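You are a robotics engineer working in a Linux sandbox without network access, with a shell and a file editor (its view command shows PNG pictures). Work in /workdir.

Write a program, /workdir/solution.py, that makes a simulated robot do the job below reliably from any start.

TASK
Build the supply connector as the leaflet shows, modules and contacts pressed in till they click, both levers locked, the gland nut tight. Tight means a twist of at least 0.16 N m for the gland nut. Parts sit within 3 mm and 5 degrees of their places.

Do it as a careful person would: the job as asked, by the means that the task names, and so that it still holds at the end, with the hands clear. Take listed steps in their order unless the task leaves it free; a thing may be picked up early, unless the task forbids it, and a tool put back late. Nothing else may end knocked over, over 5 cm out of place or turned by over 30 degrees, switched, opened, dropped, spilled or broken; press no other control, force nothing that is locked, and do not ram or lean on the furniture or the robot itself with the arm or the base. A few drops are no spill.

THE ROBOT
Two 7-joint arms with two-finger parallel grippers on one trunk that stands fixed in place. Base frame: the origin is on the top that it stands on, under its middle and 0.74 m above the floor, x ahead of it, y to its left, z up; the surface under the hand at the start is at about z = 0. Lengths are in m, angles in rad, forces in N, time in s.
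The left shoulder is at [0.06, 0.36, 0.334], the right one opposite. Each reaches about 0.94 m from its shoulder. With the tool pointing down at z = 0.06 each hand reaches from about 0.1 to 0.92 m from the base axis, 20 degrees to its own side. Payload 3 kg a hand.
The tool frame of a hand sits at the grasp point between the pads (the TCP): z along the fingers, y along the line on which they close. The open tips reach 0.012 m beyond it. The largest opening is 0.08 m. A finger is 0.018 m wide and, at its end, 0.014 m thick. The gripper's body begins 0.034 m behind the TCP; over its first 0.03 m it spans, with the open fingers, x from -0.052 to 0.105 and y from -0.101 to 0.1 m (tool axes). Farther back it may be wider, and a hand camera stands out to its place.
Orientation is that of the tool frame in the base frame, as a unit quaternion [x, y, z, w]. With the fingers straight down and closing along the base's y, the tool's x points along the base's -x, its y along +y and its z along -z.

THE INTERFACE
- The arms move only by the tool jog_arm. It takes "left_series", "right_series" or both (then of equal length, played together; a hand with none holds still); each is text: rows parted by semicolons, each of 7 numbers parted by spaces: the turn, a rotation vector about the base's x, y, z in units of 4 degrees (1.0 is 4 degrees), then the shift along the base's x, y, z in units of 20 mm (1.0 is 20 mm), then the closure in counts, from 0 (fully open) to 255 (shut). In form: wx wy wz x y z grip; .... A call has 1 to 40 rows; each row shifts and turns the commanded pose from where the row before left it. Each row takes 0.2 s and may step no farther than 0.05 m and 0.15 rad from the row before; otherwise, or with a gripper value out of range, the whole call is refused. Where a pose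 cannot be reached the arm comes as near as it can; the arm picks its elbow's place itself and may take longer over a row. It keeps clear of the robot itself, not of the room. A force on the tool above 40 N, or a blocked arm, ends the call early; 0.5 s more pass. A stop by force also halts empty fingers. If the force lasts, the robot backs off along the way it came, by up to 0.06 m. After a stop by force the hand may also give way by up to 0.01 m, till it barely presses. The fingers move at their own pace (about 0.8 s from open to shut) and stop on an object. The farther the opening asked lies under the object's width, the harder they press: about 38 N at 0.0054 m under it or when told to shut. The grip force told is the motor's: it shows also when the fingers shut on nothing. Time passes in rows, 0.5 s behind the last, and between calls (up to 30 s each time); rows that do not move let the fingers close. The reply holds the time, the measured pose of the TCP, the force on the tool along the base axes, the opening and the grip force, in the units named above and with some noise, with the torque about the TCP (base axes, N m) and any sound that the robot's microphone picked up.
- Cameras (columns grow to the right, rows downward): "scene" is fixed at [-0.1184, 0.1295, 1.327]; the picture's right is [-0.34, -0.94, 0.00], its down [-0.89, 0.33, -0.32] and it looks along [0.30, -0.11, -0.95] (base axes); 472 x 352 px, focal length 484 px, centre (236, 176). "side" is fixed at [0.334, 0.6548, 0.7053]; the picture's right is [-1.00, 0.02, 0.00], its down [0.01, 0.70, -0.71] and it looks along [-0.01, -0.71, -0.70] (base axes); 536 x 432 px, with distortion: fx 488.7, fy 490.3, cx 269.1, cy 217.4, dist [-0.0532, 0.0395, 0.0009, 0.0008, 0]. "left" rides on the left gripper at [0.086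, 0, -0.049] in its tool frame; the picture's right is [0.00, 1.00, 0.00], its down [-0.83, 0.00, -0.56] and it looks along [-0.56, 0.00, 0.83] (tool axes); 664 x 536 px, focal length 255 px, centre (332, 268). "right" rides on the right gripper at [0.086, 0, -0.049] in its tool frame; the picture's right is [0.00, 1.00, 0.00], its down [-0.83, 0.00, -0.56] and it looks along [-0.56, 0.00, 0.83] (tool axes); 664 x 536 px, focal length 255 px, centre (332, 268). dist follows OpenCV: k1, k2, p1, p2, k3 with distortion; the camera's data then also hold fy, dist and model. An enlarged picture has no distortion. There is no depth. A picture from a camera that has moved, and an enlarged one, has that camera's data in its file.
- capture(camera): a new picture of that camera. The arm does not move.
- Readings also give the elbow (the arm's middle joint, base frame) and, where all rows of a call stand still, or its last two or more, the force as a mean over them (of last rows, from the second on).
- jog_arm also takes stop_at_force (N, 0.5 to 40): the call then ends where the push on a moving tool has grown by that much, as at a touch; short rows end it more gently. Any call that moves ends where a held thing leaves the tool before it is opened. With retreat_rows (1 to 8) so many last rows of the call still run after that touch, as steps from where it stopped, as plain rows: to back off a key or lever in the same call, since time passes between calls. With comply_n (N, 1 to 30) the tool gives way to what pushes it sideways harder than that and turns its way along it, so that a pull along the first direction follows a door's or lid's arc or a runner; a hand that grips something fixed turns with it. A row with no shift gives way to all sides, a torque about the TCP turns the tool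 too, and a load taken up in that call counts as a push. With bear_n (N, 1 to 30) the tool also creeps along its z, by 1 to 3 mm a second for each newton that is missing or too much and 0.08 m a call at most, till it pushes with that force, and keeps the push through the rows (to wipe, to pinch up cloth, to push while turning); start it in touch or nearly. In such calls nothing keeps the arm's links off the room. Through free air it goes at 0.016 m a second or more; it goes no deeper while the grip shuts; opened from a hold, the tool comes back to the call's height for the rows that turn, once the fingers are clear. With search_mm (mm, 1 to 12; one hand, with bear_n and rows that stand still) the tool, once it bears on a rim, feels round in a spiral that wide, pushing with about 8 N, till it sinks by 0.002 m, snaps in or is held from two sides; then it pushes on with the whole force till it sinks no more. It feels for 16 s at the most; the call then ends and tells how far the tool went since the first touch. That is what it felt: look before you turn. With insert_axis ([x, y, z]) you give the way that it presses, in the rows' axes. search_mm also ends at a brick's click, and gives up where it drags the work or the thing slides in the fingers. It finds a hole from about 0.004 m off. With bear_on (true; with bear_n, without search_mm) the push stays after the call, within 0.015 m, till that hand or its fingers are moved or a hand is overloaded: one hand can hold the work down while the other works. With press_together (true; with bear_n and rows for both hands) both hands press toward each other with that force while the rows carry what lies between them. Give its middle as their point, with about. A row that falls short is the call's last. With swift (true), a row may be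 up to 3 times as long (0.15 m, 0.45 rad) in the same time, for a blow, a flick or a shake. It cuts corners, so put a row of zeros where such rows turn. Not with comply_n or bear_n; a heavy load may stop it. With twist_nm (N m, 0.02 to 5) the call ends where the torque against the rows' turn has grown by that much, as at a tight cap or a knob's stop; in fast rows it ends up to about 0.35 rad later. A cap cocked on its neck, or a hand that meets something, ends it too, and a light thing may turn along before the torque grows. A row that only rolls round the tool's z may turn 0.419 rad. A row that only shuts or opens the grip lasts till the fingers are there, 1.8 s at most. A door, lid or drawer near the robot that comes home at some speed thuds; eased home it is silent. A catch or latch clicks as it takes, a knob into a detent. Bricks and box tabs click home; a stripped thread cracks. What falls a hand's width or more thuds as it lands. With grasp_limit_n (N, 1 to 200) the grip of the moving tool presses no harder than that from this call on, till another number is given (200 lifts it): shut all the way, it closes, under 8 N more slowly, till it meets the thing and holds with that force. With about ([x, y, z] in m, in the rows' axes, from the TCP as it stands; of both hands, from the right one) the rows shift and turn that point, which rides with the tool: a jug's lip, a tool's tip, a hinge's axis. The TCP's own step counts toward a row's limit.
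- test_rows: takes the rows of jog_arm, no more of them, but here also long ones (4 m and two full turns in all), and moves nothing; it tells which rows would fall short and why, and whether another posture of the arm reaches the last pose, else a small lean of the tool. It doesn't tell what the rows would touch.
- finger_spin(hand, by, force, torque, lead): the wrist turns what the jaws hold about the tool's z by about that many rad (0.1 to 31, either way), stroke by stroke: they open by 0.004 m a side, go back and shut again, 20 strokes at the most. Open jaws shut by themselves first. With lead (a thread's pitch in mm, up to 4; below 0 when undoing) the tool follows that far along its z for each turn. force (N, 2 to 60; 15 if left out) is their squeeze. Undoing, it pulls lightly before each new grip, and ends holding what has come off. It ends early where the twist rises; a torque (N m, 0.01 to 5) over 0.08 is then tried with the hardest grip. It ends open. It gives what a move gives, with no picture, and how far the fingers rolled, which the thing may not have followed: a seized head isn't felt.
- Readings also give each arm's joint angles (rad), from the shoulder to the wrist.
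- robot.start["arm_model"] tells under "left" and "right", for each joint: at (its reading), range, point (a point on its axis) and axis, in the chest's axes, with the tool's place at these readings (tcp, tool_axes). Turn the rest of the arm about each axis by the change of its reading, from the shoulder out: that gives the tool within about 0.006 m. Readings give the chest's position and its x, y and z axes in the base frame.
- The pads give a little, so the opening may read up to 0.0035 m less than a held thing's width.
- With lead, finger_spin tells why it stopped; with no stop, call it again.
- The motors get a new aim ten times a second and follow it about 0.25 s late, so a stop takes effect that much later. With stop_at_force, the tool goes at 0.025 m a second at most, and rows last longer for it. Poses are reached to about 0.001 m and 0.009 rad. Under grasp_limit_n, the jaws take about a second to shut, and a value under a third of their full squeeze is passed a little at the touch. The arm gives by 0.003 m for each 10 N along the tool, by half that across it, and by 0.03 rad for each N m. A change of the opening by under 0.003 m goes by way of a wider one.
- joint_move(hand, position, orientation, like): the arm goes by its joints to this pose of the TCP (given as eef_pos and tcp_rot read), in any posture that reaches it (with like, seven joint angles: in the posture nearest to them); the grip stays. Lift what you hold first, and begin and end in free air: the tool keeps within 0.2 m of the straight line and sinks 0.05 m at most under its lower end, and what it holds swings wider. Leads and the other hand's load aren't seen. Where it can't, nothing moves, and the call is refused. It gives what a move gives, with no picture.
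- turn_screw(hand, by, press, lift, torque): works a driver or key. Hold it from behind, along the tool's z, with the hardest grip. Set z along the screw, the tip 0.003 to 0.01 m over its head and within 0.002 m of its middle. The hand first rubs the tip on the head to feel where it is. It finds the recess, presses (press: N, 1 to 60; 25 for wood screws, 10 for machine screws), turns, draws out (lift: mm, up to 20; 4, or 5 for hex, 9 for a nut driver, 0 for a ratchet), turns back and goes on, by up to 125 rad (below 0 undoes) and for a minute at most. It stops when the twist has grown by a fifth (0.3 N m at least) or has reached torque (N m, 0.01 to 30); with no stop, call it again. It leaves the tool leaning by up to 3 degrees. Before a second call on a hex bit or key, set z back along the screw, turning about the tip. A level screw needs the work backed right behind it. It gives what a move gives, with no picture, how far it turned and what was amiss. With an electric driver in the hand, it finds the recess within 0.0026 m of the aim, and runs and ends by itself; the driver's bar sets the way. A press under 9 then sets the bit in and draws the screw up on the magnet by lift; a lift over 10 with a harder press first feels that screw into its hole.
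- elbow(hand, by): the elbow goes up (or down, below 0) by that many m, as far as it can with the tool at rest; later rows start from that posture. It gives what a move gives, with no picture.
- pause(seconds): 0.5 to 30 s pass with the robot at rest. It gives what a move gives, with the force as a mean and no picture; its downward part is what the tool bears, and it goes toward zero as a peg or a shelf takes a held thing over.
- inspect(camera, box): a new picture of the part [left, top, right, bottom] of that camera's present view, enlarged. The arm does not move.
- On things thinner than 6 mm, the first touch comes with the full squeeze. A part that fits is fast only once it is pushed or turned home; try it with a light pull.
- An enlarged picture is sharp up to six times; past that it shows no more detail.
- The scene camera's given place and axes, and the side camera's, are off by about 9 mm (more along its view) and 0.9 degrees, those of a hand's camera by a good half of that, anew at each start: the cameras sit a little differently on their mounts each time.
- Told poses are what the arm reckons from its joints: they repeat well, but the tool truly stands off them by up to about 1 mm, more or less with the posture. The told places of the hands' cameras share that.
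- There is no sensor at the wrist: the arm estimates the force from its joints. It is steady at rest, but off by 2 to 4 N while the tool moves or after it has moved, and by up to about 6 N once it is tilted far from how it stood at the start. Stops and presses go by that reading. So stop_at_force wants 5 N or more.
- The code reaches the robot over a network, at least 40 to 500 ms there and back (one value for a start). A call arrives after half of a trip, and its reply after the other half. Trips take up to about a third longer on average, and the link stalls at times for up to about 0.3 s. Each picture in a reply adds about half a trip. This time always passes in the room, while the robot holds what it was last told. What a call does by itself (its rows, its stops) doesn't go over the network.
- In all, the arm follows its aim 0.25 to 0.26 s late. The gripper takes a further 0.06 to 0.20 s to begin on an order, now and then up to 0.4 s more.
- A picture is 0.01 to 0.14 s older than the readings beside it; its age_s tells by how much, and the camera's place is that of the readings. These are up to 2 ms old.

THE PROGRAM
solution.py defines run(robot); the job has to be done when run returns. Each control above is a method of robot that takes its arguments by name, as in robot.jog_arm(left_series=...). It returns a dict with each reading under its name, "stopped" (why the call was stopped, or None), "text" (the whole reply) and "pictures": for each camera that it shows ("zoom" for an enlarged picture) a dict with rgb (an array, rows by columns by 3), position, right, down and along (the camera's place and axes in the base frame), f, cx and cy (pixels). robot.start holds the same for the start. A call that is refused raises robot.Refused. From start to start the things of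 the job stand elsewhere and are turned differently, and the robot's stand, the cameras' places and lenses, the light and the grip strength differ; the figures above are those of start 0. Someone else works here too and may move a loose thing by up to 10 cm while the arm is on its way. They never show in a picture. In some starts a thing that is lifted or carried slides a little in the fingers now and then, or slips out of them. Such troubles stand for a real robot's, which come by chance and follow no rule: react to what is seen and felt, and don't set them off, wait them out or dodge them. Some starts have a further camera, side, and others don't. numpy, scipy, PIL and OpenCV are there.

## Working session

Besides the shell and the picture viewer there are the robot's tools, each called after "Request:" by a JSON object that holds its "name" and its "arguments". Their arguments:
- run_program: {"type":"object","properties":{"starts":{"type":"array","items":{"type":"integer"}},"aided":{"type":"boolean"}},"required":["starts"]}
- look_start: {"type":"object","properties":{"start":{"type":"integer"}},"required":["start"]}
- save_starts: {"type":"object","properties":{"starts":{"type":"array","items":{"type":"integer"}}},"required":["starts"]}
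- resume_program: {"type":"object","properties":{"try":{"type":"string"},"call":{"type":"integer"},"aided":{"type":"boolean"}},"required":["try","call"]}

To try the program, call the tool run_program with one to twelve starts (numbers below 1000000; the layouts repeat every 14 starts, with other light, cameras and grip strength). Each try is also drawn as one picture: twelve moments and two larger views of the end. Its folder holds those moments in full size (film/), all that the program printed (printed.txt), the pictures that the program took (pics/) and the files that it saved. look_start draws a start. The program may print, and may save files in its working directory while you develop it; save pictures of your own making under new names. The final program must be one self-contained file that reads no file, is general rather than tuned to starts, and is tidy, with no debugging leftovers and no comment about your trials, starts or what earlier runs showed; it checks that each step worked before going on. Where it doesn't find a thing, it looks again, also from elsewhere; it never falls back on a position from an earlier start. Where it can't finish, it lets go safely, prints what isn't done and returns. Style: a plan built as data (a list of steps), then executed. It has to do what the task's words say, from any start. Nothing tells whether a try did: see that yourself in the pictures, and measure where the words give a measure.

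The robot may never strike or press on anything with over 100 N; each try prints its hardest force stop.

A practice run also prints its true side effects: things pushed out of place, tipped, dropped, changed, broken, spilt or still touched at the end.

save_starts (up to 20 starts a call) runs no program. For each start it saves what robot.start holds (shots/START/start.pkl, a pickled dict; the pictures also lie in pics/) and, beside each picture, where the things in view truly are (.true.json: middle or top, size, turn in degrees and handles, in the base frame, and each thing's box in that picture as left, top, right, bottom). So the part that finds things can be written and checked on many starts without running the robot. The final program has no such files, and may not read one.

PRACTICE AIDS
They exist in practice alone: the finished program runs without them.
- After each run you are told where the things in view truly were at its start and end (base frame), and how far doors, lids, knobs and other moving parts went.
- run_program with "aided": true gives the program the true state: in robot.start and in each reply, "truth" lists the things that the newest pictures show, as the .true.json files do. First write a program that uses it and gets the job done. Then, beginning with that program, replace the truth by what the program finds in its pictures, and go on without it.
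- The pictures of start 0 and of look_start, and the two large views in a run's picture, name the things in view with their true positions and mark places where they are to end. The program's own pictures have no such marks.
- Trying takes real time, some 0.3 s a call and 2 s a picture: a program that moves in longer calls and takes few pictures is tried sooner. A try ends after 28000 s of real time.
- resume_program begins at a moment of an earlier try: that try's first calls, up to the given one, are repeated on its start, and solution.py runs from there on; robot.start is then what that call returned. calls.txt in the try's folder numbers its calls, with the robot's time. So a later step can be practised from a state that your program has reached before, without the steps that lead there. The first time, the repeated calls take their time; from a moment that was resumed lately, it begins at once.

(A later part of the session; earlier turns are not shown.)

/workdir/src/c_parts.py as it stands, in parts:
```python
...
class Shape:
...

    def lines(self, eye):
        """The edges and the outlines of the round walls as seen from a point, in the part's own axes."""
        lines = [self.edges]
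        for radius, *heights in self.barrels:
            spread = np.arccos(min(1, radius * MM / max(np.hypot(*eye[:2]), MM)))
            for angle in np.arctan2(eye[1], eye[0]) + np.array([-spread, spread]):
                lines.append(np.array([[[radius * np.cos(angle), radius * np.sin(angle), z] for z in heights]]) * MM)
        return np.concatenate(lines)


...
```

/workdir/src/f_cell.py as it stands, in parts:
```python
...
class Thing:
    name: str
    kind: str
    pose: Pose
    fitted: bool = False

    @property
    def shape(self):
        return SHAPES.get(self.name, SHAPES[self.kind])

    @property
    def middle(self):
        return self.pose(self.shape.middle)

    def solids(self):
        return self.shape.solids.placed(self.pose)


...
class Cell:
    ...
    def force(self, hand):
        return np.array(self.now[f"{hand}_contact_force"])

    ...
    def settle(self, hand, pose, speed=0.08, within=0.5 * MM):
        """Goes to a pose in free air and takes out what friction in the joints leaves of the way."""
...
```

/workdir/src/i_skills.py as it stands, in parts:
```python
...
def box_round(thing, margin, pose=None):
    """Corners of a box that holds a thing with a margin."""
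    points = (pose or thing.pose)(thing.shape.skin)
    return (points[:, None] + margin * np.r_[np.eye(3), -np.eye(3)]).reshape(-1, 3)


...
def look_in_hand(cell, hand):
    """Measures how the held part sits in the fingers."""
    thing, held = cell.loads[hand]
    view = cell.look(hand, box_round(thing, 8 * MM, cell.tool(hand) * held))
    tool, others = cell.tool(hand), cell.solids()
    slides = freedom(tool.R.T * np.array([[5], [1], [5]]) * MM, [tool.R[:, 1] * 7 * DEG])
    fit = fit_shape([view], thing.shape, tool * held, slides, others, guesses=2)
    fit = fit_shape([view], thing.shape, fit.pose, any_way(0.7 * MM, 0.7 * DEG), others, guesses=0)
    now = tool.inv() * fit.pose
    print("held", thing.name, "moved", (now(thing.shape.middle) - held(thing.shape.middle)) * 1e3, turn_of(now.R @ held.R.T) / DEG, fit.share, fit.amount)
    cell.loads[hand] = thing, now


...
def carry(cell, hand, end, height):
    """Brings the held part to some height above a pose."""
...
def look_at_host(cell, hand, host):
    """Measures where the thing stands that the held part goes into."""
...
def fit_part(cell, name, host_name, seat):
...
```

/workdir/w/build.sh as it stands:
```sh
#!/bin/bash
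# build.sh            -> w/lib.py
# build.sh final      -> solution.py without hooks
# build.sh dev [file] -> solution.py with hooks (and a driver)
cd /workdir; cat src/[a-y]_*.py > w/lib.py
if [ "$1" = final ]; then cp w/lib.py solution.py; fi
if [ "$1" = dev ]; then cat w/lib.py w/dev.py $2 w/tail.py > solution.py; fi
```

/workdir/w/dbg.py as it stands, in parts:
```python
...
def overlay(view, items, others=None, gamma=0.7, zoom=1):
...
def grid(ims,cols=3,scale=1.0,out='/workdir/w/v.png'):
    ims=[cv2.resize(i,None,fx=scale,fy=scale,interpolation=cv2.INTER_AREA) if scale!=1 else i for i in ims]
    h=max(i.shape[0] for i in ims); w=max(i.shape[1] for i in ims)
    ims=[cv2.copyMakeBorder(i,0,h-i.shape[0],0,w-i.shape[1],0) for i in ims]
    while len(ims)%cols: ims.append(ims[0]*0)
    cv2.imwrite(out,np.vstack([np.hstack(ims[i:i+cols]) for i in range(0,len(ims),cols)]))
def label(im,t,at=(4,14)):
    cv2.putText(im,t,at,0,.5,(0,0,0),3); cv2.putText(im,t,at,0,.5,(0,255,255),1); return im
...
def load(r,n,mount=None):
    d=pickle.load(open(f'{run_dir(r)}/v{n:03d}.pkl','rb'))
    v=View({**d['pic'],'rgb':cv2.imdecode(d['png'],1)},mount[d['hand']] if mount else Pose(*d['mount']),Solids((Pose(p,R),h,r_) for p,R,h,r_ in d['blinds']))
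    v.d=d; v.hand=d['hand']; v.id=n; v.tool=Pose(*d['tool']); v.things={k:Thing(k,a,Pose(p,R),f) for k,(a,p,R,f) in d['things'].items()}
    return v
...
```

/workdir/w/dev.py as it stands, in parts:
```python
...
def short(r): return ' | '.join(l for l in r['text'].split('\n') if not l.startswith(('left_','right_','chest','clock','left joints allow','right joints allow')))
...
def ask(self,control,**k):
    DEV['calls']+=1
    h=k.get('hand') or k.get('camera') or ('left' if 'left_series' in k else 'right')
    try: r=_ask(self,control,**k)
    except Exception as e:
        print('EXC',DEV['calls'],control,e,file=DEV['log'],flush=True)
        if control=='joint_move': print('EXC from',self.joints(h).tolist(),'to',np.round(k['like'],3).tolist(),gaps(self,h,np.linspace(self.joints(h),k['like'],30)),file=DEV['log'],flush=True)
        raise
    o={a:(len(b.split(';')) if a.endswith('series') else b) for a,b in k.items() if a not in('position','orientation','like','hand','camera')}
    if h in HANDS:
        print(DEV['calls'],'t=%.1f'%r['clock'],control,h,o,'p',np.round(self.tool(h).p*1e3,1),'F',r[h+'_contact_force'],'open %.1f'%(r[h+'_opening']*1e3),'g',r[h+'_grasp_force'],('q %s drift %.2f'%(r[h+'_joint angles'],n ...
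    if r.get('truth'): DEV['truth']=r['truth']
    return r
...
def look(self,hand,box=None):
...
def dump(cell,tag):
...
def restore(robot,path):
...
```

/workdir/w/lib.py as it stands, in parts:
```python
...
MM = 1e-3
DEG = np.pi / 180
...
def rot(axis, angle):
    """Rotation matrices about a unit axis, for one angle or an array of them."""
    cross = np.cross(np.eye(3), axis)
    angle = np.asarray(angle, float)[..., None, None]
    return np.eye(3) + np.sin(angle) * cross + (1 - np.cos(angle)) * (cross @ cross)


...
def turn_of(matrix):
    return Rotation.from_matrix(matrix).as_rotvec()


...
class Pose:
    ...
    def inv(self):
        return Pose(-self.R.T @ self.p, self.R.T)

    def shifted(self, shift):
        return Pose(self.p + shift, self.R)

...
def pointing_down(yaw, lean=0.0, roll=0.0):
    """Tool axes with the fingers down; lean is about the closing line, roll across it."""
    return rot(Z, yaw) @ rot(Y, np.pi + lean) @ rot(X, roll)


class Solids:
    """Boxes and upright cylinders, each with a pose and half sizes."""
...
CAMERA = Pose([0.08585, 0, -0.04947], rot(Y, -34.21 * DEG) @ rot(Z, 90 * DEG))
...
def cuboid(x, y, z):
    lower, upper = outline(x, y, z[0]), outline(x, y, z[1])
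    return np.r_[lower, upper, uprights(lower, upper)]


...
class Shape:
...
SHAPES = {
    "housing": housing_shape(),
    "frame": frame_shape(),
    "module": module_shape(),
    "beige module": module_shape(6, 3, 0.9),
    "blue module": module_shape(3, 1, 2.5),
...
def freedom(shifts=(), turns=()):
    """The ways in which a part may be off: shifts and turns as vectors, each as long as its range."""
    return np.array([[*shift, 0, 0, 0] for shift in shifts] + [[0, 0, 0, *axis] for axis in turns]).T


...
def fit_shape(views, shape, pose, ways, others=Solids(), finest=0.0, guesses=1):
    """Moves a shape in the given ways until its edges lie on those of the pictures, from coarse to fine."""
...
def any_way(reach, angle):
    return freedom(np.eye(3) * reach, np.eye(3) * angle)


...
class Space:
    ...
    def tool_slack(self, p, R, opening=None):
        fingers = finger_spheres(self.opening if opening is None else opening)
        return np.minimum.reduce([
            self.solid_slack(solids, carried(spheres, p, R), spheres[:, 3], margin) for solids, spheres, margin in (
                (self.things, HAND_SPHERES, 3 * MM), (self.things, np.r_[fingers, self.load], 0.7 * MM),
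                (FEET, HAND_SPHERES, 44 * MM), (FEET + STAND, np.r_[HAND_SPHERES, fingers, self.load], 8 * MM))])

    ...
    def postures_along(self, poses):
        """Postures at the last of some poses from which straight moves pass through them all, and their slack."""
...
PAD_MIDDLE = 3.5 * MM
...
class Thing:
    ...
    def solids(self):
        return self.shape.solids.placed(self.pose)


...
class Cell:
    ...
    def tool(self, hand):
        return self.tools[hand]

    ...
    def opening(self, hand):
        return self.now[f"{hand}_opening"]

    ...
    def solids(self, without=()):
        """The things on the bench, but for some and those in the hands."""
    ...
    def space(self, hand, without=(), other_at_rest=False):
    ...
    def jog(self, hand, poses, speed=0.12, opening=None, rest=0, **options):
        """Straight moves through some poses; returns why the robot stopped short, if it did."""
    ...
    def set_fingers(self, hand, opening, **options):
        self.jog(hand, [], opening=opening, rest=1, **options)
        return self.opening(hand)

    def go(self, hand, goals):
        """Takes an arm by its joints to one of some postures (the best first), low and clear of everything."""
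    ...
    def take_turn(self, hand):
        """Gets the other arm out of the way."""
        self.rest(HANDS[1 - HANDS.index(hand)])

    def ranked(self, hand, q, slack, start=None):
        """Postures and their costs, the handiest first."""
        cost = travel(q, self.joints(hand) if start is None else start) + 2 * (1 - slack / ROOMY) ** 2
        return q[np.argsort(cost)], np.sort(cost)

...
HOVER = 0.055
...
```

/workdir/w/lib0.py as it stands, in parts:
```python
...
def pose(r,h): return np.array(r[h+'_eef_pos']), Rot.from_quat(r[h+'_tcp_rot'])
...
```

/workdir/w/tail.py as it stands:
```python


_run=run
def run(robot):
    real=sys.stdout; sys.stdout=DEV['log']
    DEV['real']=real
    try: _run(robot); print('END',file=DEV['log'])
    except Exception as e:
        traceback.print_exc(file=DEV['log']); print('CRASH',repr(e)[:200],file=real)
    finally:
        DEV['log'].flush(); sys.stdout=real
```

```bash
cd /workdir/w && grep -E '^[0-9 ]' ../runs/027_start0/calls.log | tail -34 | cut -c1-150;  python - <<'E'
from dbg import *
n=sorted(glob.glob('/workdir/runs/027_start0/v*.pkl'))
ids=[int(x[-7:-4]) for x in n]
ids=[ids[0],ids[5],ids[6],ids[9],ids[11],ids[13],ids[14],ids[15],ids[16]]
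grid([label(overlay(load('027',i),[]),str(i)) for i in ids],3,0.8)
E
```

```text
287 t=563.2 inspect left {'box': [37, 0, 626, 476]} p [ 216.6 -235.8   78.6] F [-0.3, -0.9, -0.6] open 39.6 g 1.6  
     view 84
288 t=566.8 joint_move left {} p [225.   33.6 164.5] F [1.4, -0.9, 0.5] open 39.6 g 2.3 q [0.433, -0.038, 0.721, 2.548, -0.101, 1.023, -2.175] drift 0
289 t=569.1 joint_move left {} p [236.8  12.5 142.7] F [0.0, -0.4, 0.3] open 39.6 g 1.9 q [0.403, -0.024, 0.712, 2.625, -0.037, 0.728, -1.353] drift 0
290 t=571.4 joint_move left {} p [255.5   0.1 134.7] F [0.6, 0.0, 0.5] open 39.6 g 2.0 q [0.379, -0.019, 0.7, 2.71, 0.037, 0.426, -0.527] drift 0.03 
291 t=571.4 inspect left {'box': [48, 0, 617, 459]} p [255.5   0.1 134.7] F [0.6, 0.0, 0.5] open 39.6 g 2.0  
     view 85
292 t=571.4 inspect left {'box': [119, 0, 536, 337]} p [255.2   0.5 134. ] F [0.6, 0.0, 0.5] open 39.6 g 2.0  
     view 86
293 t=575.0 jog_arm left {'left_series': 5} p [254.1  -0.7 119.9] F [-0.5, -0.7, -0.3] open 39.6 g 1.7  
294 t=575.0 inspect left {'box': [48, 0, 616, 458]} p [254.1  -0.7 119.9] F [-0.5, -0.7, -0.3] open 39.6 g 1.7  
     view 87
295 t=575.0 inspect left {'box': [116, 0, 548, 348]} p [253.5  -0.4 119.9] F [-0.5, -0.7, -0.3] open 39.6 g 1.7  
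     view 88
296 t=579.0 jog_arm left {'left_series': 7} p [254.5   7.9  78.7] F [1.1, -1.2, -0.4] open 56.5 g 5.4  
297 t=580.7 jog_arm left {'left_series': 4} p [254.5   8.1  79.5] F [1.2, -0.6, -1.0] open 56.9 g 4.0  
298 t=580.7 inspect left {'box': [42, 0, 621, 468]} p [254.5   8.1  79.5] F [1.2, -0.6, -1.0] open 56.9 g 4.0  
     view 89
299 t=580.7 inspect left {'box': [51, 0, 599, 443]} p [254.1   8.5  79.4] F [1.2, -0.6, -1.0] open 56.9 g 4.0  
     view 90
300 t=584.3 jog_arm left {'left_series': 5} p [253.8   7.3  64.8] F [0.3, 0.1, 1.0] open 56.9 g 4.7  
301 t=586.6 jog_arm left {'left_series': 4, 'stop_at_force': 8} p [254.    6.7  59. ] F [0.4, -0.5, -0.2] open 56.9 g 3.4  
302 t=586.6 inspect left {'box': [33, 0, 628, 481]} p [254.    6.7  59. ] F [0.4, -0.5, -0.2] open 56.9 g 3.4  
     view 91
303 t=589.4 jog_arm left {'left_series': 3, 'stop_at_force': 8} p [253.9   6.5  55.3] F [-0.1, -1.7, 4.8] open 57.2 g 3.3  
304 t=589.4 inspect left {'box': [0, 0, 664, 536]} p [253.9   6.5  55.3] F [-0.1, -1.7, 4.8] open 57.2 g 3.3  
     view 92
305 t=591.8 jog_arm left {'left_series': 3, 'stop_at_force': 8} p [253.8   6.2  51.3] F [-1.8, -2.5, 7.8] open 57.2 g 3.3  
306 t=591.8 inspect left {'box': [0, 0, 664, 536]} p [253.8   6.2  51.3] F [-1.8, -2.5, 7.8] open 57.2 g 3.3  
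     view 93
307 t=594.4 jog_arm left {'left_series': 1} p [253.7   6.4  51.1] F [0.1, -1.5, 0.1] open 66.2 g 0.0  
308 t=596.2 jog_arm left {'left_series': 4} p [253.7   7.5 108.5] F [1.5, -1.4, -0.1] open 66.2 g 0.1  
309 t=596.2 inspect left {'box': [107, 16, 550, 373]} p [253.7   7.5 108.5] F [1.5, -1.4, -0.1] open 66.2 g 0.1  
     view 94
```

View /workdir/w/v.png

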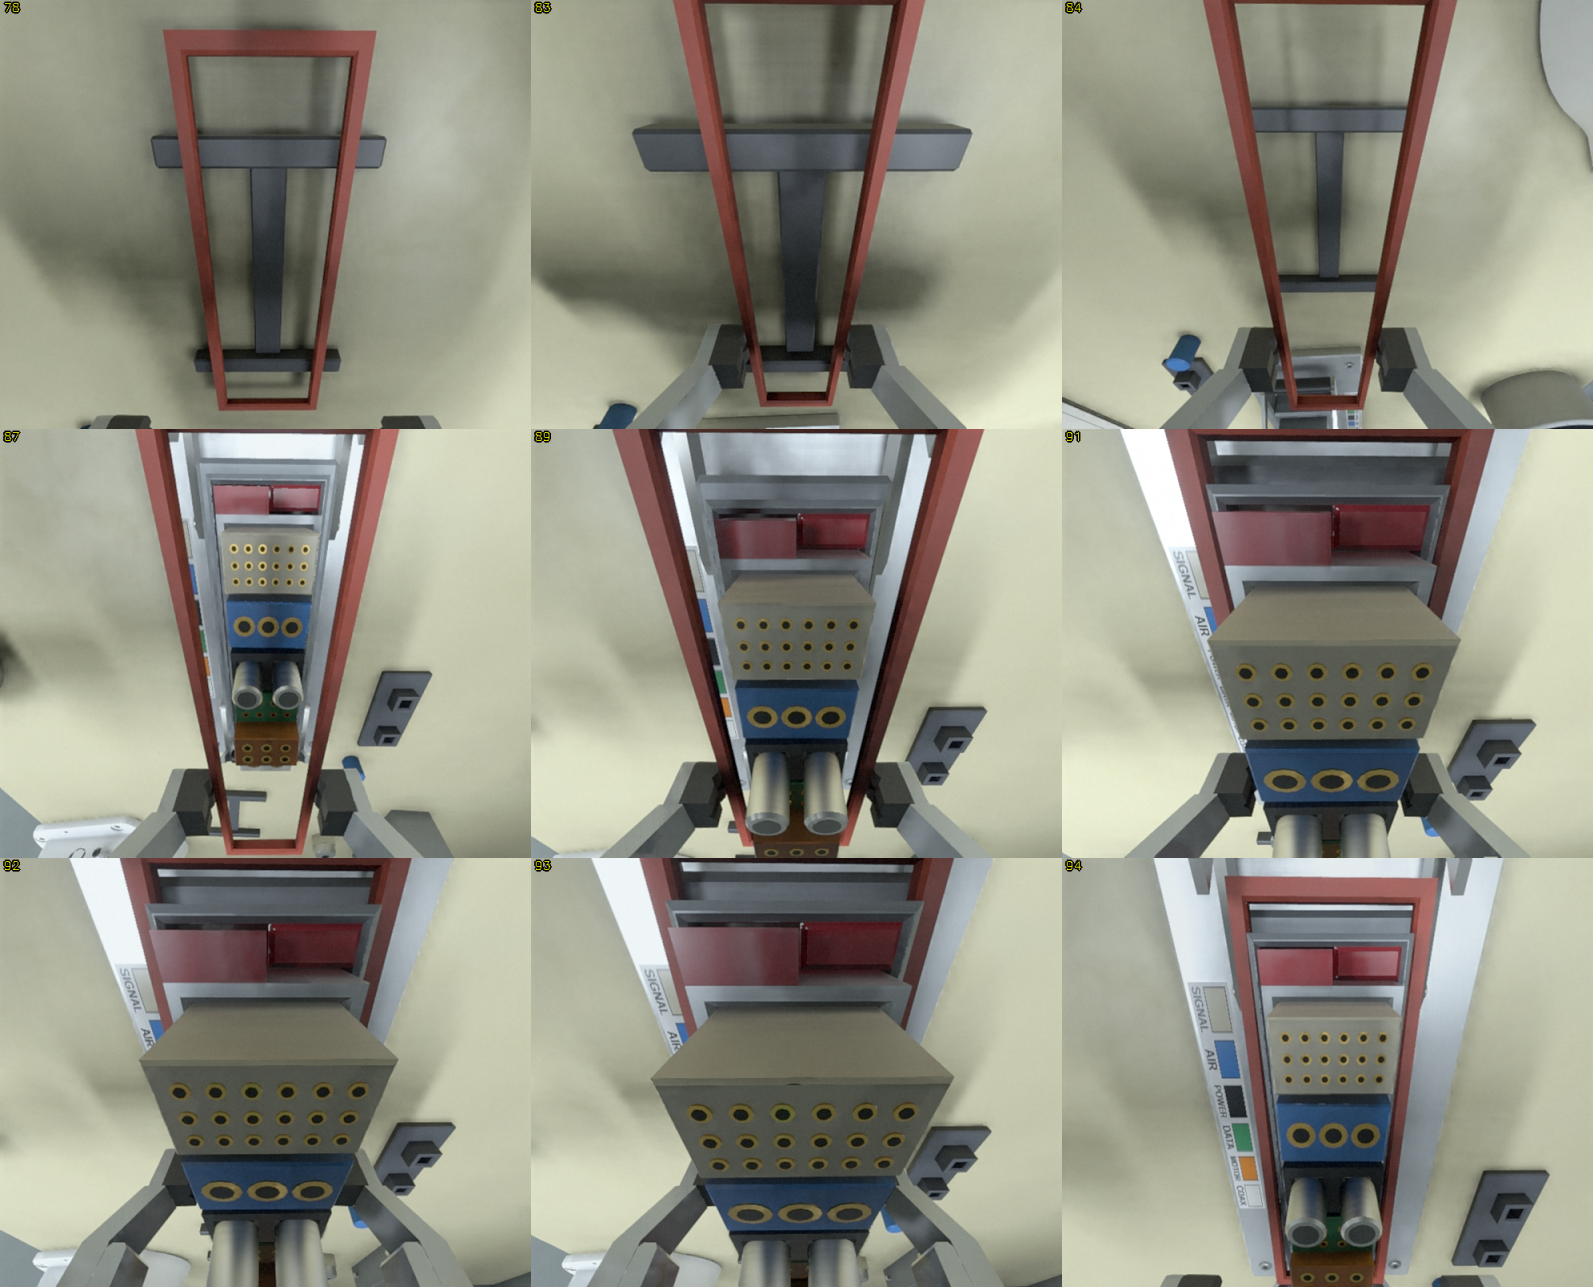

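```bash
cd /workdir && sed -i "s/        print('EXC',DEV\['calls'\],control,e,file=DEV\['log'\],flush=True)/        print('EXC',DEV['calls'],control,e,file=DEV['log'],flush=True); DEV['calls']-=1/" w/dev.py && cat > w/e6.py <<'E'

def gasket_shape(sx,sy):
    s=SHAPES['gasket']; k=np.array([sx,sy,1])
    return Shape(Solids((Pose(p.p*k,p.R),h*k,r) for p,h,r in s.solids.items),s.edges*k)
def run(robot):
    cell=restore(robot,'/workdir/runs/027_start0/sg.pkl'); hand='left'
    thing=cell.things['gasket']; grip=cell.aims[hand]; held=cell.tool(hand).inv() * thing.pose
    for o in (56,55,53,50,45):
        w=cell.set_fingers(hand,o*MM,grasp_limit_n=4); cell.jog(hand,[],rest=3); print('W',o,w,cell.opening(hand),cell.now[hand+'_grasp_force'],short(cell.now))
        cell.jog(hand, [grip.shifted(Z * .02)], 0.05); cell.jog(hand,[grip.shifted([0.03,0,.03]),grip.shifted([0,0,.02])],.2,rest=3)
        v=cell.look(hand); sx=cell.opening(hand)/.0572
        best=max(((fit_shape([v],gasket_shape(sx,sy),cell.tool(hand)*held,any_way(3*MM,3*DEG)),sy) for sy in np.arange(1,1.09,.005)),key=lambda f:f[0].share)
        now=cell.tool(hand).inv()*best[0].pose
        print('W  ',sx,best[1],best[0].share,(now.p-held.p)*1e3,turn_of(now.R@held.R.T)/DEG)
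        cell.jog(hand,[grip],.03,rest=2); cell.set_fingers(hand,.064)
E
w/build.sh dev w/e6.py; sed -n 259,263p runs/027_start0/calls.txt; grep -E '^26[0-2] ' runs/027_start0/calls.log | cut -c1-100
```

```text
259 511.7 s inspect
260 514.0 s jog_arm
261 516.5 s jog_arm
262 520.9 s jog_arm
263 522.9 s jog_arm
260 t=514.0 jog_arm left {'left_series': 5} p [ 216.7 -235.3   62.1] F [1.3, 0.0, -0.4] open 73.4 g 
261 t=516.5 jog_arm left {'left_series': 8, 'stop_at_force': 8} p [ 216.1 -236.    23.6] F [0.2, -0.
262 t=520.9 jog_arm left {'left_series': 1, 'grasp_limit_n': 5} p [ 216.6 -236.1   22.9] F [-0.1, -0
```

Request:
{"name": "resume_program", "arguments": {"try": "027_start0", "call": 261, "aided": true}}

```text
start 0: the program ran to its end; ended at 579 s after 35 calls; force stops 0; side effects: x1 gasket is still touched; picture: runs/028_start0/film.png
truly, at the start (base frame, m): module frame middle [0.367, 0.086, 0.009], turned -79.0 degrees; red gasket middle [0.216, -0.255, 0.013], turned -95.0 degrees; connector hood middle [0.449, -0.334, 0.04], turned -97.0 degrees; blue gland plug middle [0.35, -0.139, 0.012], turned -155.0 degrees; beige signal module middle [0.371, 0.259, 0.018], turned 15.0 degrees; blue air module middle [0.131, -0.084, 0.018], turned -38.0 degrees; black power module middle [0.263, 0.19, 0.018], turned 6.0 degrees; green data module middle [0.234, 0.285, 0.022], turned 26.0 degrees; orange motor module middle [0.039, 0.22, 0.018], turned -63.0 degrees; white coax module middle [0.446, 0.172, 0.018], turned -126.0 degrees; power contact middle [0.323, -0.054, 0.017], turned 4.0 degrees; power contact middle [0.062, -0.139, 0.017], turned 33.0 degrees; gland nut middle [0.349, -0.339, 0.013], turned -115.0 degrees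; connector leaflet middle [0.624, 0.056, 0.133], turned -77.0 degrees; contact rack middle [0.37, -0.065, 0.009], turned -90.0 degrees
truly, at the end (base frame, m): module frame middle [0.255, 0.024, 0.049], turned -90.0 degrees; red gasket middle [0.212, -0.261, 0.013], turned -94.0 degrees; connector hood middle [0.449, -0.334, 0.04], turned -97.0 degrees; blue gland plug middle [0.35, -0.139, 0.012], turned -155.0 degrees; beige signal module middle [0.255, 0.071, 0.061], turned 90.0 degrees; blue air module middle [0.255, 0.05, 0.061], turned 89.0 degrees; black power module middle [0.255, 0.03, 0.061], turned 90.0 degrees; green data module middle [0.255, 0.009, 0.061], turned 90.0 degrees; orange motor module middle [0.255, -0.009, 0.074], turned -90.0 degrees; white coax module middle [0.255, -0.032, 0.061], turned 90.0 degrees; power contact middle [0.263, 0.03, 0.08], turned -45.0 degrees; power contact middle [0.248, 0.03, 0.08], turned 151.0 degrees; gland nut middle [0.349, -0.339, 0.013], turned -115.0 degrees; gasket rest middle [0.216, -0.261, 0.005], turned -95.0 degrees; right locking lever middle [0.255, -0.083, 0.027], turned to 48.0 degrees (shut 0.0, open 48.0); contact rack middle [0.37, -0.065, 0.009], turned -90.0 degrees
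truly, parts that move: left locking lever turns from 0 (shut) to 48 (open) degrees: 48 at the start, 48 to 48 on the way, 48 at the end; right locking lever turns from 0 (shut) to 48 (open) degrees: 48 at the start, 48 to 48 on the way, 48 at the end
```

```bash
cd /workdir && grep -v '^[0-9 ]' runs/028_start0/calls.log | cut -c1-230
```

```text
W 56 0.0536 0.0562 0.1 
W   0.9755244755244755 1.0099999999999998 0.32281972174065926 [-2.8192  1.2767  2.9501] [ 2.2416 -0.2779  0.0705]
W 55 0.0558 0.0554 0.2 
W   0.9685314685314684 1.0 0.3364636318519015 [-1.6365  1.5329  2.1112] [ 5.0364  0.8281 -0.2721]
W 53 0.0529 0.0529 0.1 
W   0.9248251748251749 1.0 0.4507615826579336 [0.0422 0.5397 2.6952] [-0.0322  0.3432  0.4437]
W 50 0.0493 0.0493 0.1 
W   0.8618881118881118 1.0299999999999994 0.41684181448030855 [3.7164 1.096  1.95  ] [ 1.8737  0.6555 -0.4042]
W 45 0.0464 0.0436 0.2 
W   0.7797202797202797 1.0 0.4542822203458626 [1.6975 4.0026 2.5589] [ 2.0453 -0.1011 -0.6581]
END
```

```bash
cd /workdir/w && grep -E '^[0-9]' ../runs/028_start0/calls.log | head -16 | cut -c1-200;  python - <<'E'
from dbg import *
n=sorted(glob.glob('/workdir/runs/028_start0/v*.pkl'))
ids=[int(x[-7:-4]) for x in n]
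grid([label(overlay(load('028',i),[]),str(i)) for i in ids],3,0.7)
E
```

```text
262 t=519.1 jog_arm left {'left_series': 1, 'grasp_limit_n': 4} p [ 216.7 -236.1   23. ] F [-0.2, -0.5, 0.7] open 53.6 g 0.4  
263 t=520.7 jog_arm left {'left_series': 3} p [ 216.7 -236.1   22.9] F [-0.2, -0.2, 0.2] open 56.2 g 0.1  
264 t=522.1 jog_arm left {'left_series': 2} p [ 216.8 -236.1   43.6] F [0.6, -0.7, -0.6] open 55.8 g 0.1  
265 t=524.0 jog_arm left {'left_series': 5} p [ 216.7 -235.7   43.4] F [0.1, -0.9, -0.1] open 55.8 g 0.1  
266 t=524.0 capture left {} p [ 216.7 -235.7   43.4] F [0.1, -0.9, -0.1] open 55.8 g 0.1  
267 t=527.3 jog_arm left {'left_series': 6} p [ 216.6 -236.4   27.2] F [0.5, 2.0, 9.6] open 56.2 g 0.2  
268 t=529.5 jog_arm left {'left_series': 1} p [ 216.3 -236.4   27.2] F [0.0, -0.4, 0.6] open 64.1 g 0.1  
269 t=531.1 jog_arm left {'left_series': 1, 'grasp_limit_n': 4} p [ 216.4 -236.4   27.4] F [0.7, -0.1, 1.0] open 55.8 g 0.6  
270 t=532.6 jog_arm left {'left_series': 3} p [ 216.3 -236.4   27.4] F [0.4, -0.2, 0.8] open 55.4 g 0.2  
271 t=534.0 jog_arm left {'left_series': 2} p [ 216.9 -235.5   43. ] F [-0.1, -0.6, 0.1] open 55.4 g 0.0  
272 t=536.0 jog_arm left {'left_series': 5} p [ 216.6 -235.9   43.2] F [1.2, -1.0, 0.3] open 55.4 g 0.1  
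273 t=536.0 capture left {} p [ 216.6 -235.9   43.2] F [1.2, -1.0, 0.3] open 55.4 g 0.1  
274 t=539.2 jog_arm left {'left_series': 6} p [ 216.6 -236.9   27.3] F [1.0, 0.9, 8.9] open 55.4 g 0.0  
275 t=540.8 jog_arm left {'left_series': 1} p [ 216.3 -236.8   27.3] F [1.1, 0.2, -0.7] open 63.4 g 0.1  
276 t=543.3 jog_arm left {'left_series': 1, 'grasp_limit_n': 4} p [ 216.3 -236.9   27.6] F [1.3, 0.2, -0.2] open 52.9 g 0.2  
277 t=544.9 jog_arm left {'left_series': 3} p [ 216.3 -236.9   27.6] F [0.9, 0.0, -0.2] open 52.9 g 0.1  
```

View /workdir/w/v.png

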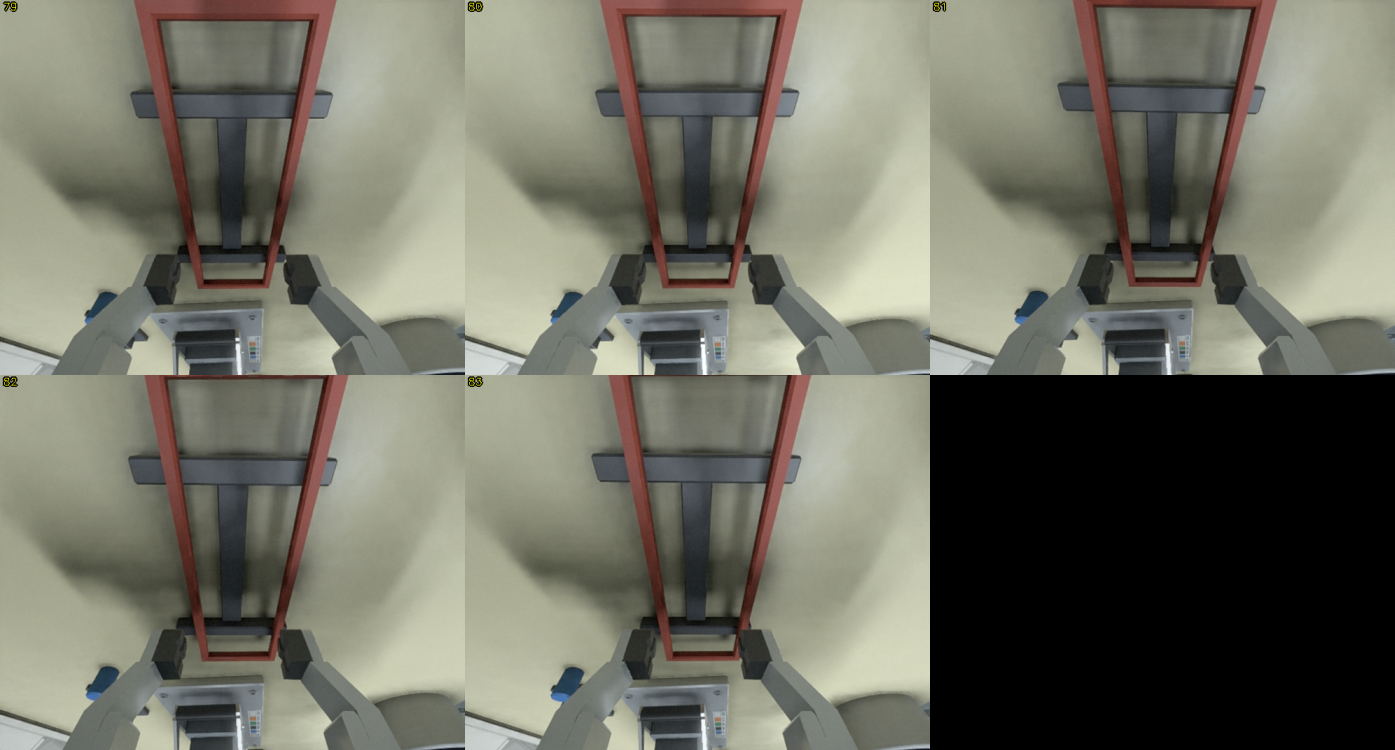

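```bash
cd /workdir/w && cat > t16.py <<'E'
from dbg import *
def gs(sx,sy,sz=1):
    s=SHAPES['gasket']; k=np.array([sx,sy,sz])
    return Shape(Solids((Pose(p.p*k,p.R),h*k,r) for p,h,r in s.solids.items),s.edges*k)
ims=[]
for r,n in (('027',78),('027',79),('027',80),('027',81),('027',82),('027',83),('027',84),('027',85),('026',79)):
    v=load(r,n); P=load(r,n+1).things['gasket'].pose; T=v.told*CAMERA.inv()
    if v.d['load']: l=load('027',84).d['load']; P=T*Pose(*l[1:])
    o=v.d['opening']; sx0=min(1,o/.0572)
    res=[(fit_shape([v],gs(sx,sy),P,freedom([X*.002,Y*.003,Z*.001],[X*.02,Z*.01])),sx,sy) for sx in (sx0,sx0+.015,sx0+.03) for sy in np.arange(1,1.3,.01)]
    f,sx,sy=max(res,key=lambda a:a[0].share); print(r,n,o,'%.3f %.3f sy %.3f share %.2f'%(sx0,sx,sy,f.share),(f.pose.p-P.p)*1e3,turn_of(f.pose.R@P.R.T)/DEG)
    ims.append(label(overlay(v,[(gs(sx,sy),f.pose)]),str(n)))
grid(ims[1::2]+ims[-1:]+ims[6:7],3,.8)
E
python t16.py
```

```text
027 78 0.0734 1.000 1.015 sy 1.020 share 0.68 [ 0.036  1.51  -1.332] [-0.6939  0.     -0.0882]
027 79 0.0335 0.586 0.616 sy 1.170 share 0.67 [ 0.2755  2.9306 -1.7711] [-0.3688  0.0001 -0.2119]
027 80 0.0385 0.673 0.703 sy 1.100 share 0.67 [ 0.5905  7.4268 -1.6382] [-0.3108  0.0001 -0.2125]
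027 81 0.04 0.699 0.729 sy 1.100 share 0.68 [ 0.5693  7.3573 -1.7527] [-0.2816  0.0001 -0.2268]
027 82 0.0428 0.748 0.778 sy 1.180 share 0.67 [-0.0836  1.3196 -1.4683] [-0.3642 -0.     -0.2241]
027 83 0.0396 0.692 0.722 sy 1.180 share 0.68 [-0.1512  1.2763 -1.4656] [-0.3898 -0.     -0.28  ]
027 84 0.0396 0.692 0.707 sy 1.000 share 0.57 [-0.2915 -0.2397 -0.5688] [-0.4943  0.0002 -0.2941]
027 85 0.0396 0.692 0.722 sy 1.050 share 0.57 [ 0.2322 -3.3959 -1.6243] [ 0.5363  0.     -0.2569]
026 79 0.0259 0.453 0.483 sy 1.030 share 0.55 [-0.0154  2.3863 -1.3514] [-0.5046 -0.     -0.2184]
```

View /workdir/w/v.png

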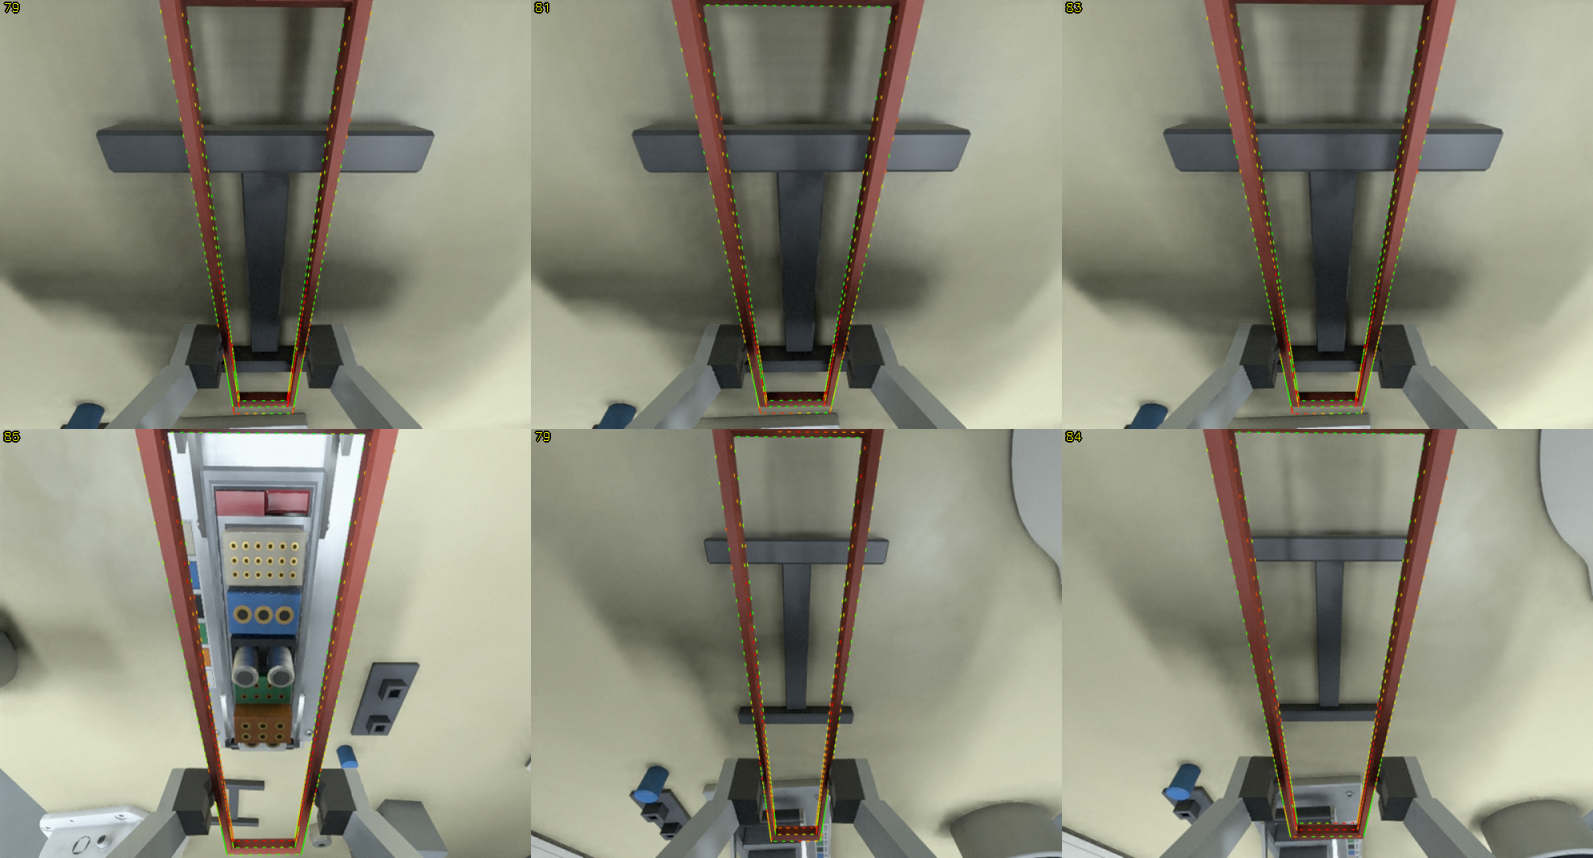

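```bash
cd /workdir && python - <<'E'
s=open('src/c_parts.py').read()
s=s.replace('''    def lines(self, eye):''','''    def narrowed(self, share):
        scale = np.array([share, 1, 1])
        solids = Solids((Pose(pose.p * scale), half * scale, False) for pose, half, _ in self.solids.items)
        return Shape(solids, self.edges * scale)

    def lines(self, eye):''')
open('src/c_parts.py','w').write(s)
s=open('src/f_cell.py').read()
s=s.replace('''    fitted: bool = False

    @property
    def shape(self):
        return SHAPES.get(self.name, SHAPES[self.kind])
''','''    fitted: bool = False
    squash: float = 1.0     # the share of its width that the fingers leave a soft thing

    @property
    def shape(self):
        shape = SHAPES.get(self.name, SHAPES[self.kind])
        return shape.narrowed(self.squash) if self.squash < 1 else shape
''')
open('src/f_cell.py','w').write(s)
s=open('src/i_skills.py').read()
s=s.replace('''    thing, held = cell.loads[hand]
    view = cell.look(hand, box_round(thing, 8 * MM''','''    thing, held = cell.loads[hand]
    if thing.kind == "gasket":
        thing.squash = min((cell.opening(hand) + 1.2 * MM) / (57.2 * MM), 1)
    view = cell.look(hand, box_round(thing, 8 * MM''')
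open('src/i_skills.py','w').write(s)
E
cat > w/e6.py <<'E'

def run(robot):
    cell=restore(robot,'/workdir/runs/027_start0/sg.pkl'); hand='left'
    thing=cell.things['gasket']; grip=cell.aims[hand]; host=cell.things['housing']
    w=cell.set_fingers(hand,0,grasp_limit_n=2); print('W',w)
    cell.loads[hand] = thing, cell.tool(hand).inv() * thing.pose
    cell.jog(hand, [grip.shifted(Z * HOVER)], 0.05)
    look_in_hand(cell, hand)
    seat=Pose([0,0,.036],rot(Z,np.pi))
    carry(cell,hand,host.pose*seat,.08)
    look_in_hand(cell, hand)
    host_pose = look_at_host(cell, hand, host)
    home = host_pose * seat * cell.loads[hand][1].inv()
    cell.settle(hand, home.shifted(Z * 66 * MM), 0.06)
    for height in (60,52,45,40,35,30,25,20,16):
        cell.jog(hand, [home.shifted(Z * height*MM)], 0.02, stop_at_force=8); print('W',(cell.tool(hand).p - home.p) * 1e3, cell.force(hand),cell.opening(hand),short(cell.now))
    look_in_hand(cell, hand)
    host_pose = look_at_host(cell, hand, host)
    home = host_pose * seat * cell.loads[hand][1].inv()
    cell.settle(hand, home.shifted(Z * 15 * MM), 0.06)
    for height in (10,5,0,-2):
        cell.jog(hand, [home.shifted(Z * height*MM)], 0.01, stop_at_force=8); print('W',(cell.tool(hand).p - home.p) * 1e3, cell.force(hand),cell.opening(hand),short(cell.now))
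    look_in_hand(cell, hand)
    cell.aims[hand]=cell.tool(hand)
    cell.set_fingers(hand,.066,grasp_limit_n=200); cell.loads[hand]=None; thing.squash=1
    cell.jog(hand, [cell.aims[hand].shifted(Z * 0.06)], 0.08)
    thing.pose=host_pose*seat
    cell.look(hand,box_round(thing,.01))
    dump(cell,'i')
    fit_part(cell,'hood','housing',Pose([0,0,.042]))
    dump(cell,'j')
E
w/build.sh dev w/e6.py
```

```text
(no output)
```

Request:
{"name": "resume_program", "arguments": {"try": "027_start0", "call": 261, "aided": true}}

```text
start 0: the program ran to its end; ended at 610 s after 55 calls; force stops 0; side effects: none; picture: runs/029_start0/film.png
truly, at the start (base frame, m): module frame middle [0.367, 0.086, 0.009], turned -79.0 degrees; red gasket middle [0.216, -0.255, 0.013], turned -95.0 degrees; connector hood middle [0.449, -0.334, 0.04], turned -97.0 degrees; blue gland plug middle [0.35, -0.139, 0.012], turned -155.0 degrees; beige signal module middle [0.371, 0.259, 0.018], turned 15.0 degrees; blue air module middle [0.131, -0.084, 0.018], turned -38.0 degrees; black power module middle [0.263, 0.19, 0.018], turned 6.0 degrees; green data module middle [0.234, 0.285, 0.022], turned 26.0 degrees; orange motor module middle [0.039, 0.22, 0.018], turned -63.0 degrees; white coax module middle [0.446, 0.172, 0.018], turned -126.0 degrees; power contact middle [0.323, -0.054, 0.017], turned 4.0 degrees; power contact middle [0.062, -0.139, 0.017], turned 33.0 degrees; gland nut middle [0.349, -0.339, 0.013], turned -115.0 degrees; connector leaflet middle [0.624, 0.056, 0.133], turned -77.0 degrees; contact rack middle [0.37, -0.065, 0.009], turned -90.0 degrees
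truly, at the end (base frame, m): module frame middle [0.255, 0.024, 0.049], turned -90.0 degrees; red gasket middle [0.256, 0.02, 0.039], turned 90.0 degrees; connector hood middle [0.255, 0.02, 0.082], turned -90.0 degrees; blue gland plug middle [0.35, -0.139, 0.012], turned -155.0 degrees; beige signal module middle [0.256, 0.072, 0.061], turned 90.0 degrees; blue air module middle [0.256, 0.051, 0.061], turned 89.0 degrees; black power module middle [0.255, 0.03, 0.061], turned 90.0 degrees; green data module middle [0.255, 0.01, 0.061], turned 90.0 degrees; orange motor module middle [0.255, -0.01, 0.067], turned -90.0 degrees; white coax module middle [0.255, -0.032, 0.061], turned 90.0 degrees; power contact middle [0.263, 0.03, 0.08], turned -45.0 degrees; power contact middle [0.248, 0.03, 0.08], turned 151.0 degrees; gland nut middle [0.349, -0.339, 0.013], turned -115.0 degrees; left locking lever middle [0.255, 0.123, 0.027], turned to 48.0 degrees (shut 0.0, open 48.0); right locking lever middle [0.255, -0.083, 0.027], turned to 48.0 degrees (shut 0.0, open 48.0); contact rack middle [0.37, -0.065, 0.009], turned -90.0 degrees
truly, parts that move: right locking lever turns from 0 (shut) to 48 (open) degrees: 48 at the start, 48 to 48 on the way, 48 at the end; left locking lever turns from 0 (shut) to 48 (open) degrees: 48 at the start, 48 to 48 on the way, 48 at the end
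```

```bash
cd /workdir && grep -v '^[0-9 ]' runs/029_start0/calls.log | cut -c1-200
```

```text
W 0.04
held gasket moved [-0.567  -0.1669  1.0992] [-0.3644  1.1384  0.1736] 0.5110241801746516 238.5360279062191
held gasket moved [ 0.5919  0.0457 -0.1457] [ 0.516  -0.1449 -0.0846] 0.5460055125415237 221.47984423107613
host housing [254.75  20.04   0.54] yaw -0.50 tilt 0.00 moved [-0.547  -0.1564  0.1913] 0.698158276381577 307.43648412523464
W [ 0.2764  0.204  60.1685] [ 0.8 -0.8  0.7] 0.04 
W [-0.0236  0.004  51.6685] [-0.3 -0.6  0. ] 0.0558 
W [ 0.4764 -0.196  44.4685] [ 0.  -1.   0.3] 0.0569 
W [ 0.4764 -0.296  39.6685] [ 1.4 -0.1 -1. ] 0.0569 
W [-0.1236  0.204  34.8685] [0.6 0.2 0.2] 0.0569 
W [ 0.2764  0.404  29.8685] [ 1.1 -1.8  0.1] 0.0569 
W [ 0.0764 -0.096  24.9685] [-0.4 -0.1 -0.6] 0.0569 
W [ 0.4764  0.104  20.3685] [ 0.9 -0.1  0.2] 0.0569 
W [-0.1236  0.504  16.2685] [0.9 0.2 0.4] 0.0569 
held gasket moved [-0.1859 -0.1663 -1.335 ] [-0.1832 -0.4052  0.0921] 0.6314465569102757 125.92611849454522
host housing [253.94  19.61   0.43] yaw -0.42 tilt 0.00 moved [-1.355  -0.5879  0.0841] 0.5324506552653901 161.09866504296681
W [ 0.2176 -0.1574 10.2496] [ 0.9 -0.8 -0.3] 0.0569 
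W [ 0.1176 -0.4574  6.0496] [-0.3  0.3  2.8] 0.0569 
W [ 0.4176 -0.6574  1.9496] [-0.8 -1.6  7.9] 0.0569 
W [ 0.4176 -0.7574  1.5496] [ 0.8 -1.2 10.3] 0.0569 
held gasket moved [-0.0109 -0.0259 -1.5661] [0.0361 2.142  0.1173] 0.9265036247896608 13.0
STATE i call 290
move hood right [ 0.   0.  55.5] yaw 90.00 tilt 180.00 0.0 0.07139999999999999 [255.3   20.2   42.35] yaw 180.00 tilt 0.00
loose hood [ 449.34 -333.47    0.  ] yaw 173.45 tilt 0.00 moved [0.3433 0.5279 0.    ] 0.5081606472736965 236.62277341054562
gripped 55.4 (np.float64(0.000387693824227766), np.float64(0.0026122258904216038))
held hood moved [-0.1975  0.0258 -0.7795] [-0.0595  0.0372  0.094 ] 0.6460293538222008 264.90554120177796
held hood moved [-0.0159 -0.0091 -0.0425] [-0.1107  0.0079 -0.008 ] 0.6775916528951088 264.98587820387246
host housing [254.81  20.44   0.77] yaw 0.04 tilt 0.00 moved [-0.4894  0.2372  0.4236] 0.7147997035045152 90.12434821521282
held hood moved [ 0.042   0.024  -0.0069] [ 0.1161  0.0219 -0.0074] 0.6922943599985399 265.0802625660737
host housing [254.87  20.71   0.24] yaw 0.11 tilt 0.00 moved [-0.4245  0.5112 -0.1029] 0.7172498255705632 44.81006542177551
in False [ 0.3839 -0.7857  0.4854] [-0.2 -2.7  5.1]
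bear [ 0.4839 -0.4857  0.4854] [-1.8 -1.   6.3] 
held hood moved [0.0189 0.0018 0.0157] [ 0.0116  0.0361 -0.008 ] 0.6749928845699017 265.08501121340765
seated hood [255.02  19.94  42.76] yaw 179.83 tilt 0.00 [ 0.1503 -0.77    0.513 ] 0.6397817798508124
STATE j call 316
END
```

```bash
cd /workdir && cat > w/e6.py <<'E'

def run(robot):
    cell=restore(robot,'/workdir/runs/029_start0/sj.pkl')
    for side,hand in ((1,'left'),(-1,'right')):
        pivot=cell.housing*Pose(R=rot(Z,(1-side)*90*DEG))*Pose([0,.060,.023])
        R=pivot.R@pointing_down(-90*DEG,25*DEG)
        if R[:,2]@pivot.R[:,1]>0: R=pivot.R@pointing_down(-90*DEG,-25*DEG)
        def at(a): return Pose(pivot(rot(X,a*DEG)@[0,.058,.003])-R[:,2]*PAD_MIDDLE,R)
        cell.take_turn(hand); cell.set_fingers(hand,.08)
        sp=cell.space(hand); print('W',R,[sp.tool_slack(at(a).p,R) for a in (0,20,48)])
        up=at(0).shifted(-R[:,2]*.06)
        q,_=cell.ranked(hand,*sp.postures_along([at(48),at(0),up]))
        cell.go(hand,q)
        cell.look(hand,pivot(cuboid(45,(-20,80),(-10,50))))
        cell.settle(hand,at(0).shifted(-R[:,2]*.03))
        print('W',cell.jog(hand,[at(0)],.025,stop_at_force=8))
        print('W',cell.set_fingers(hand,0)); cell.look(hand,pivot(cuboid(45,(-20,80),(-10,50))))
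        for a in range(4,53,4) if side==1 else (52,):
            s=cell.jog(hand,[at(b) for b in np.arange(a-4 if side==1 else 0,a+.1,4)[1:]],.025,stop_at_force=30); print('W',a,(cell.tool(hand).p-at(a).p)*1e3,cell.force(hand),cell.now[hand+'_torque'],short(cell.now)[:200])
            if s: break
        cell.look(hand,pivot(cuboid(45,(-20,80),(-10,50))))
        cell.set_fingers(hand,.08); cell.lever_angles[side]=48*DEG
        cell.jog(hand,[cell.aims[hand].shifted(-R[:,2]*.06)],.08)
        cell.look(hand,pivot(cuboid(45,(-20,80),(-10,50))))
    dump(cell,'k')
    fit_part(cell,'plug','hood',Pose([0,0,.066]))
    dump(cell,'l')
E
w/build.sh dev w/e6.py
```

```text
(no output)
```

Request:
{"name": "resume_program", "arguments": {"try": "029_start0", "call": 316, "aided": true}}

```text
start 0: the program ran to its end; ended at 734 s after 70 calls; force stops 0; side effects: none; picture: runs/030_start0/film.png
truly, at the start (base frame, m): module frame middle [0.367, 0.086, 0.009], turned -79.0 degrees; red gasket middle [0.216, -0.255, 0.013], turned -95.0 degrees; connector hood middle [0.449, -0.334, 0.04], turned -97.0 degrees; blue gland plug middle [0.35, -0.139, 0.012], turned -155.0 degrees; beige signal module middle [0.371, 0.259, 0.018], turned 15.0 degrees; blue air module middle [0.131, -0.084, 0.018], turned -38.0 degrees; black power module middle [0.263, 0.19, 0.018], turned 6.0 degrees; green data module middle [0.234, 0.285, 0.022], turned 26.0 degrees; orange motor module middle [0.039, 0.22, 0.018], turned -63.0 degrees; white coax module middle [0.446, 0.172, 0.018], turned -126.0 degrees; power contact middle [0.323, -0.054, 0.017], turned 4.0 degrees; power contact middle [0.062, -0.139, 0.017], turned 33.0 degrees; gland nut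 middle [0.349, -0.339, 0.013], turned -115.0 degrees; connector leaflet middle [0.624, 0.056, 0.133], turned -77.0 degrees; contact rack middle [0.37, -0.065, 0.009], turned -90.0 degrees
truly, at the end (base frame, m): module frame middle [0.255, 0.024, 0.049], turned -90.0 degrees; red gasket middle [0.256, 0.02, 0.039], turned 90.0 degrees; connector hood middle [0.255, 0.02, 0.082], turned -90.0 degrees; blue gland plug middle [0.263, -0.151, 0.012], turned -178.0 degrees; beige signal module middle [0.256, 0.072, 0.061], turned 90.0 degrees; blue air module middle [0.256, 0.051, 0.061], turned 89.0 degrees; black power module middle [0.255, 0.03, 0.061], turned 90.0 degrees; green data module middle [0.255, 0.01, 0.061], turned 90.0 degrees; orange motor module middle [0.255, -0.01, 0.067], turned -90.0 degrees; white coax module middle [0.255, -0.032, 0.061], turned 90.0 degrees; power contact middle [0.263, 0.03, 0.08], turned -45.0 degrees; power contact middle [0.248, 0.03, 0.08], turned 151.0 degrees; gland nut middle [0.349, -0.339, 0.013], turned -115.0 degrees; left locking lever middle [0.255, 0.106, 0.058], turned to 0.0 degrees (shut 0.0, open 48.0); right locking lever middle [0.255, -0.066, 0.058], turned to 0.1 degrees (shut 0.0, open 48.0); contact rack middle [0.37, -0.065, 0.009], turned -90.0 degrees
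truly, parts that move: right locking lever turns from 0 (shut) to 48 (open) degrees: 48 at the start, -0 to 48 on the way, 0.1 at the end; left locking lever turns from 0 (shut) to 48 (open) degrees: 48 at the start, -0 to 48 on the way, 0 at the end
```

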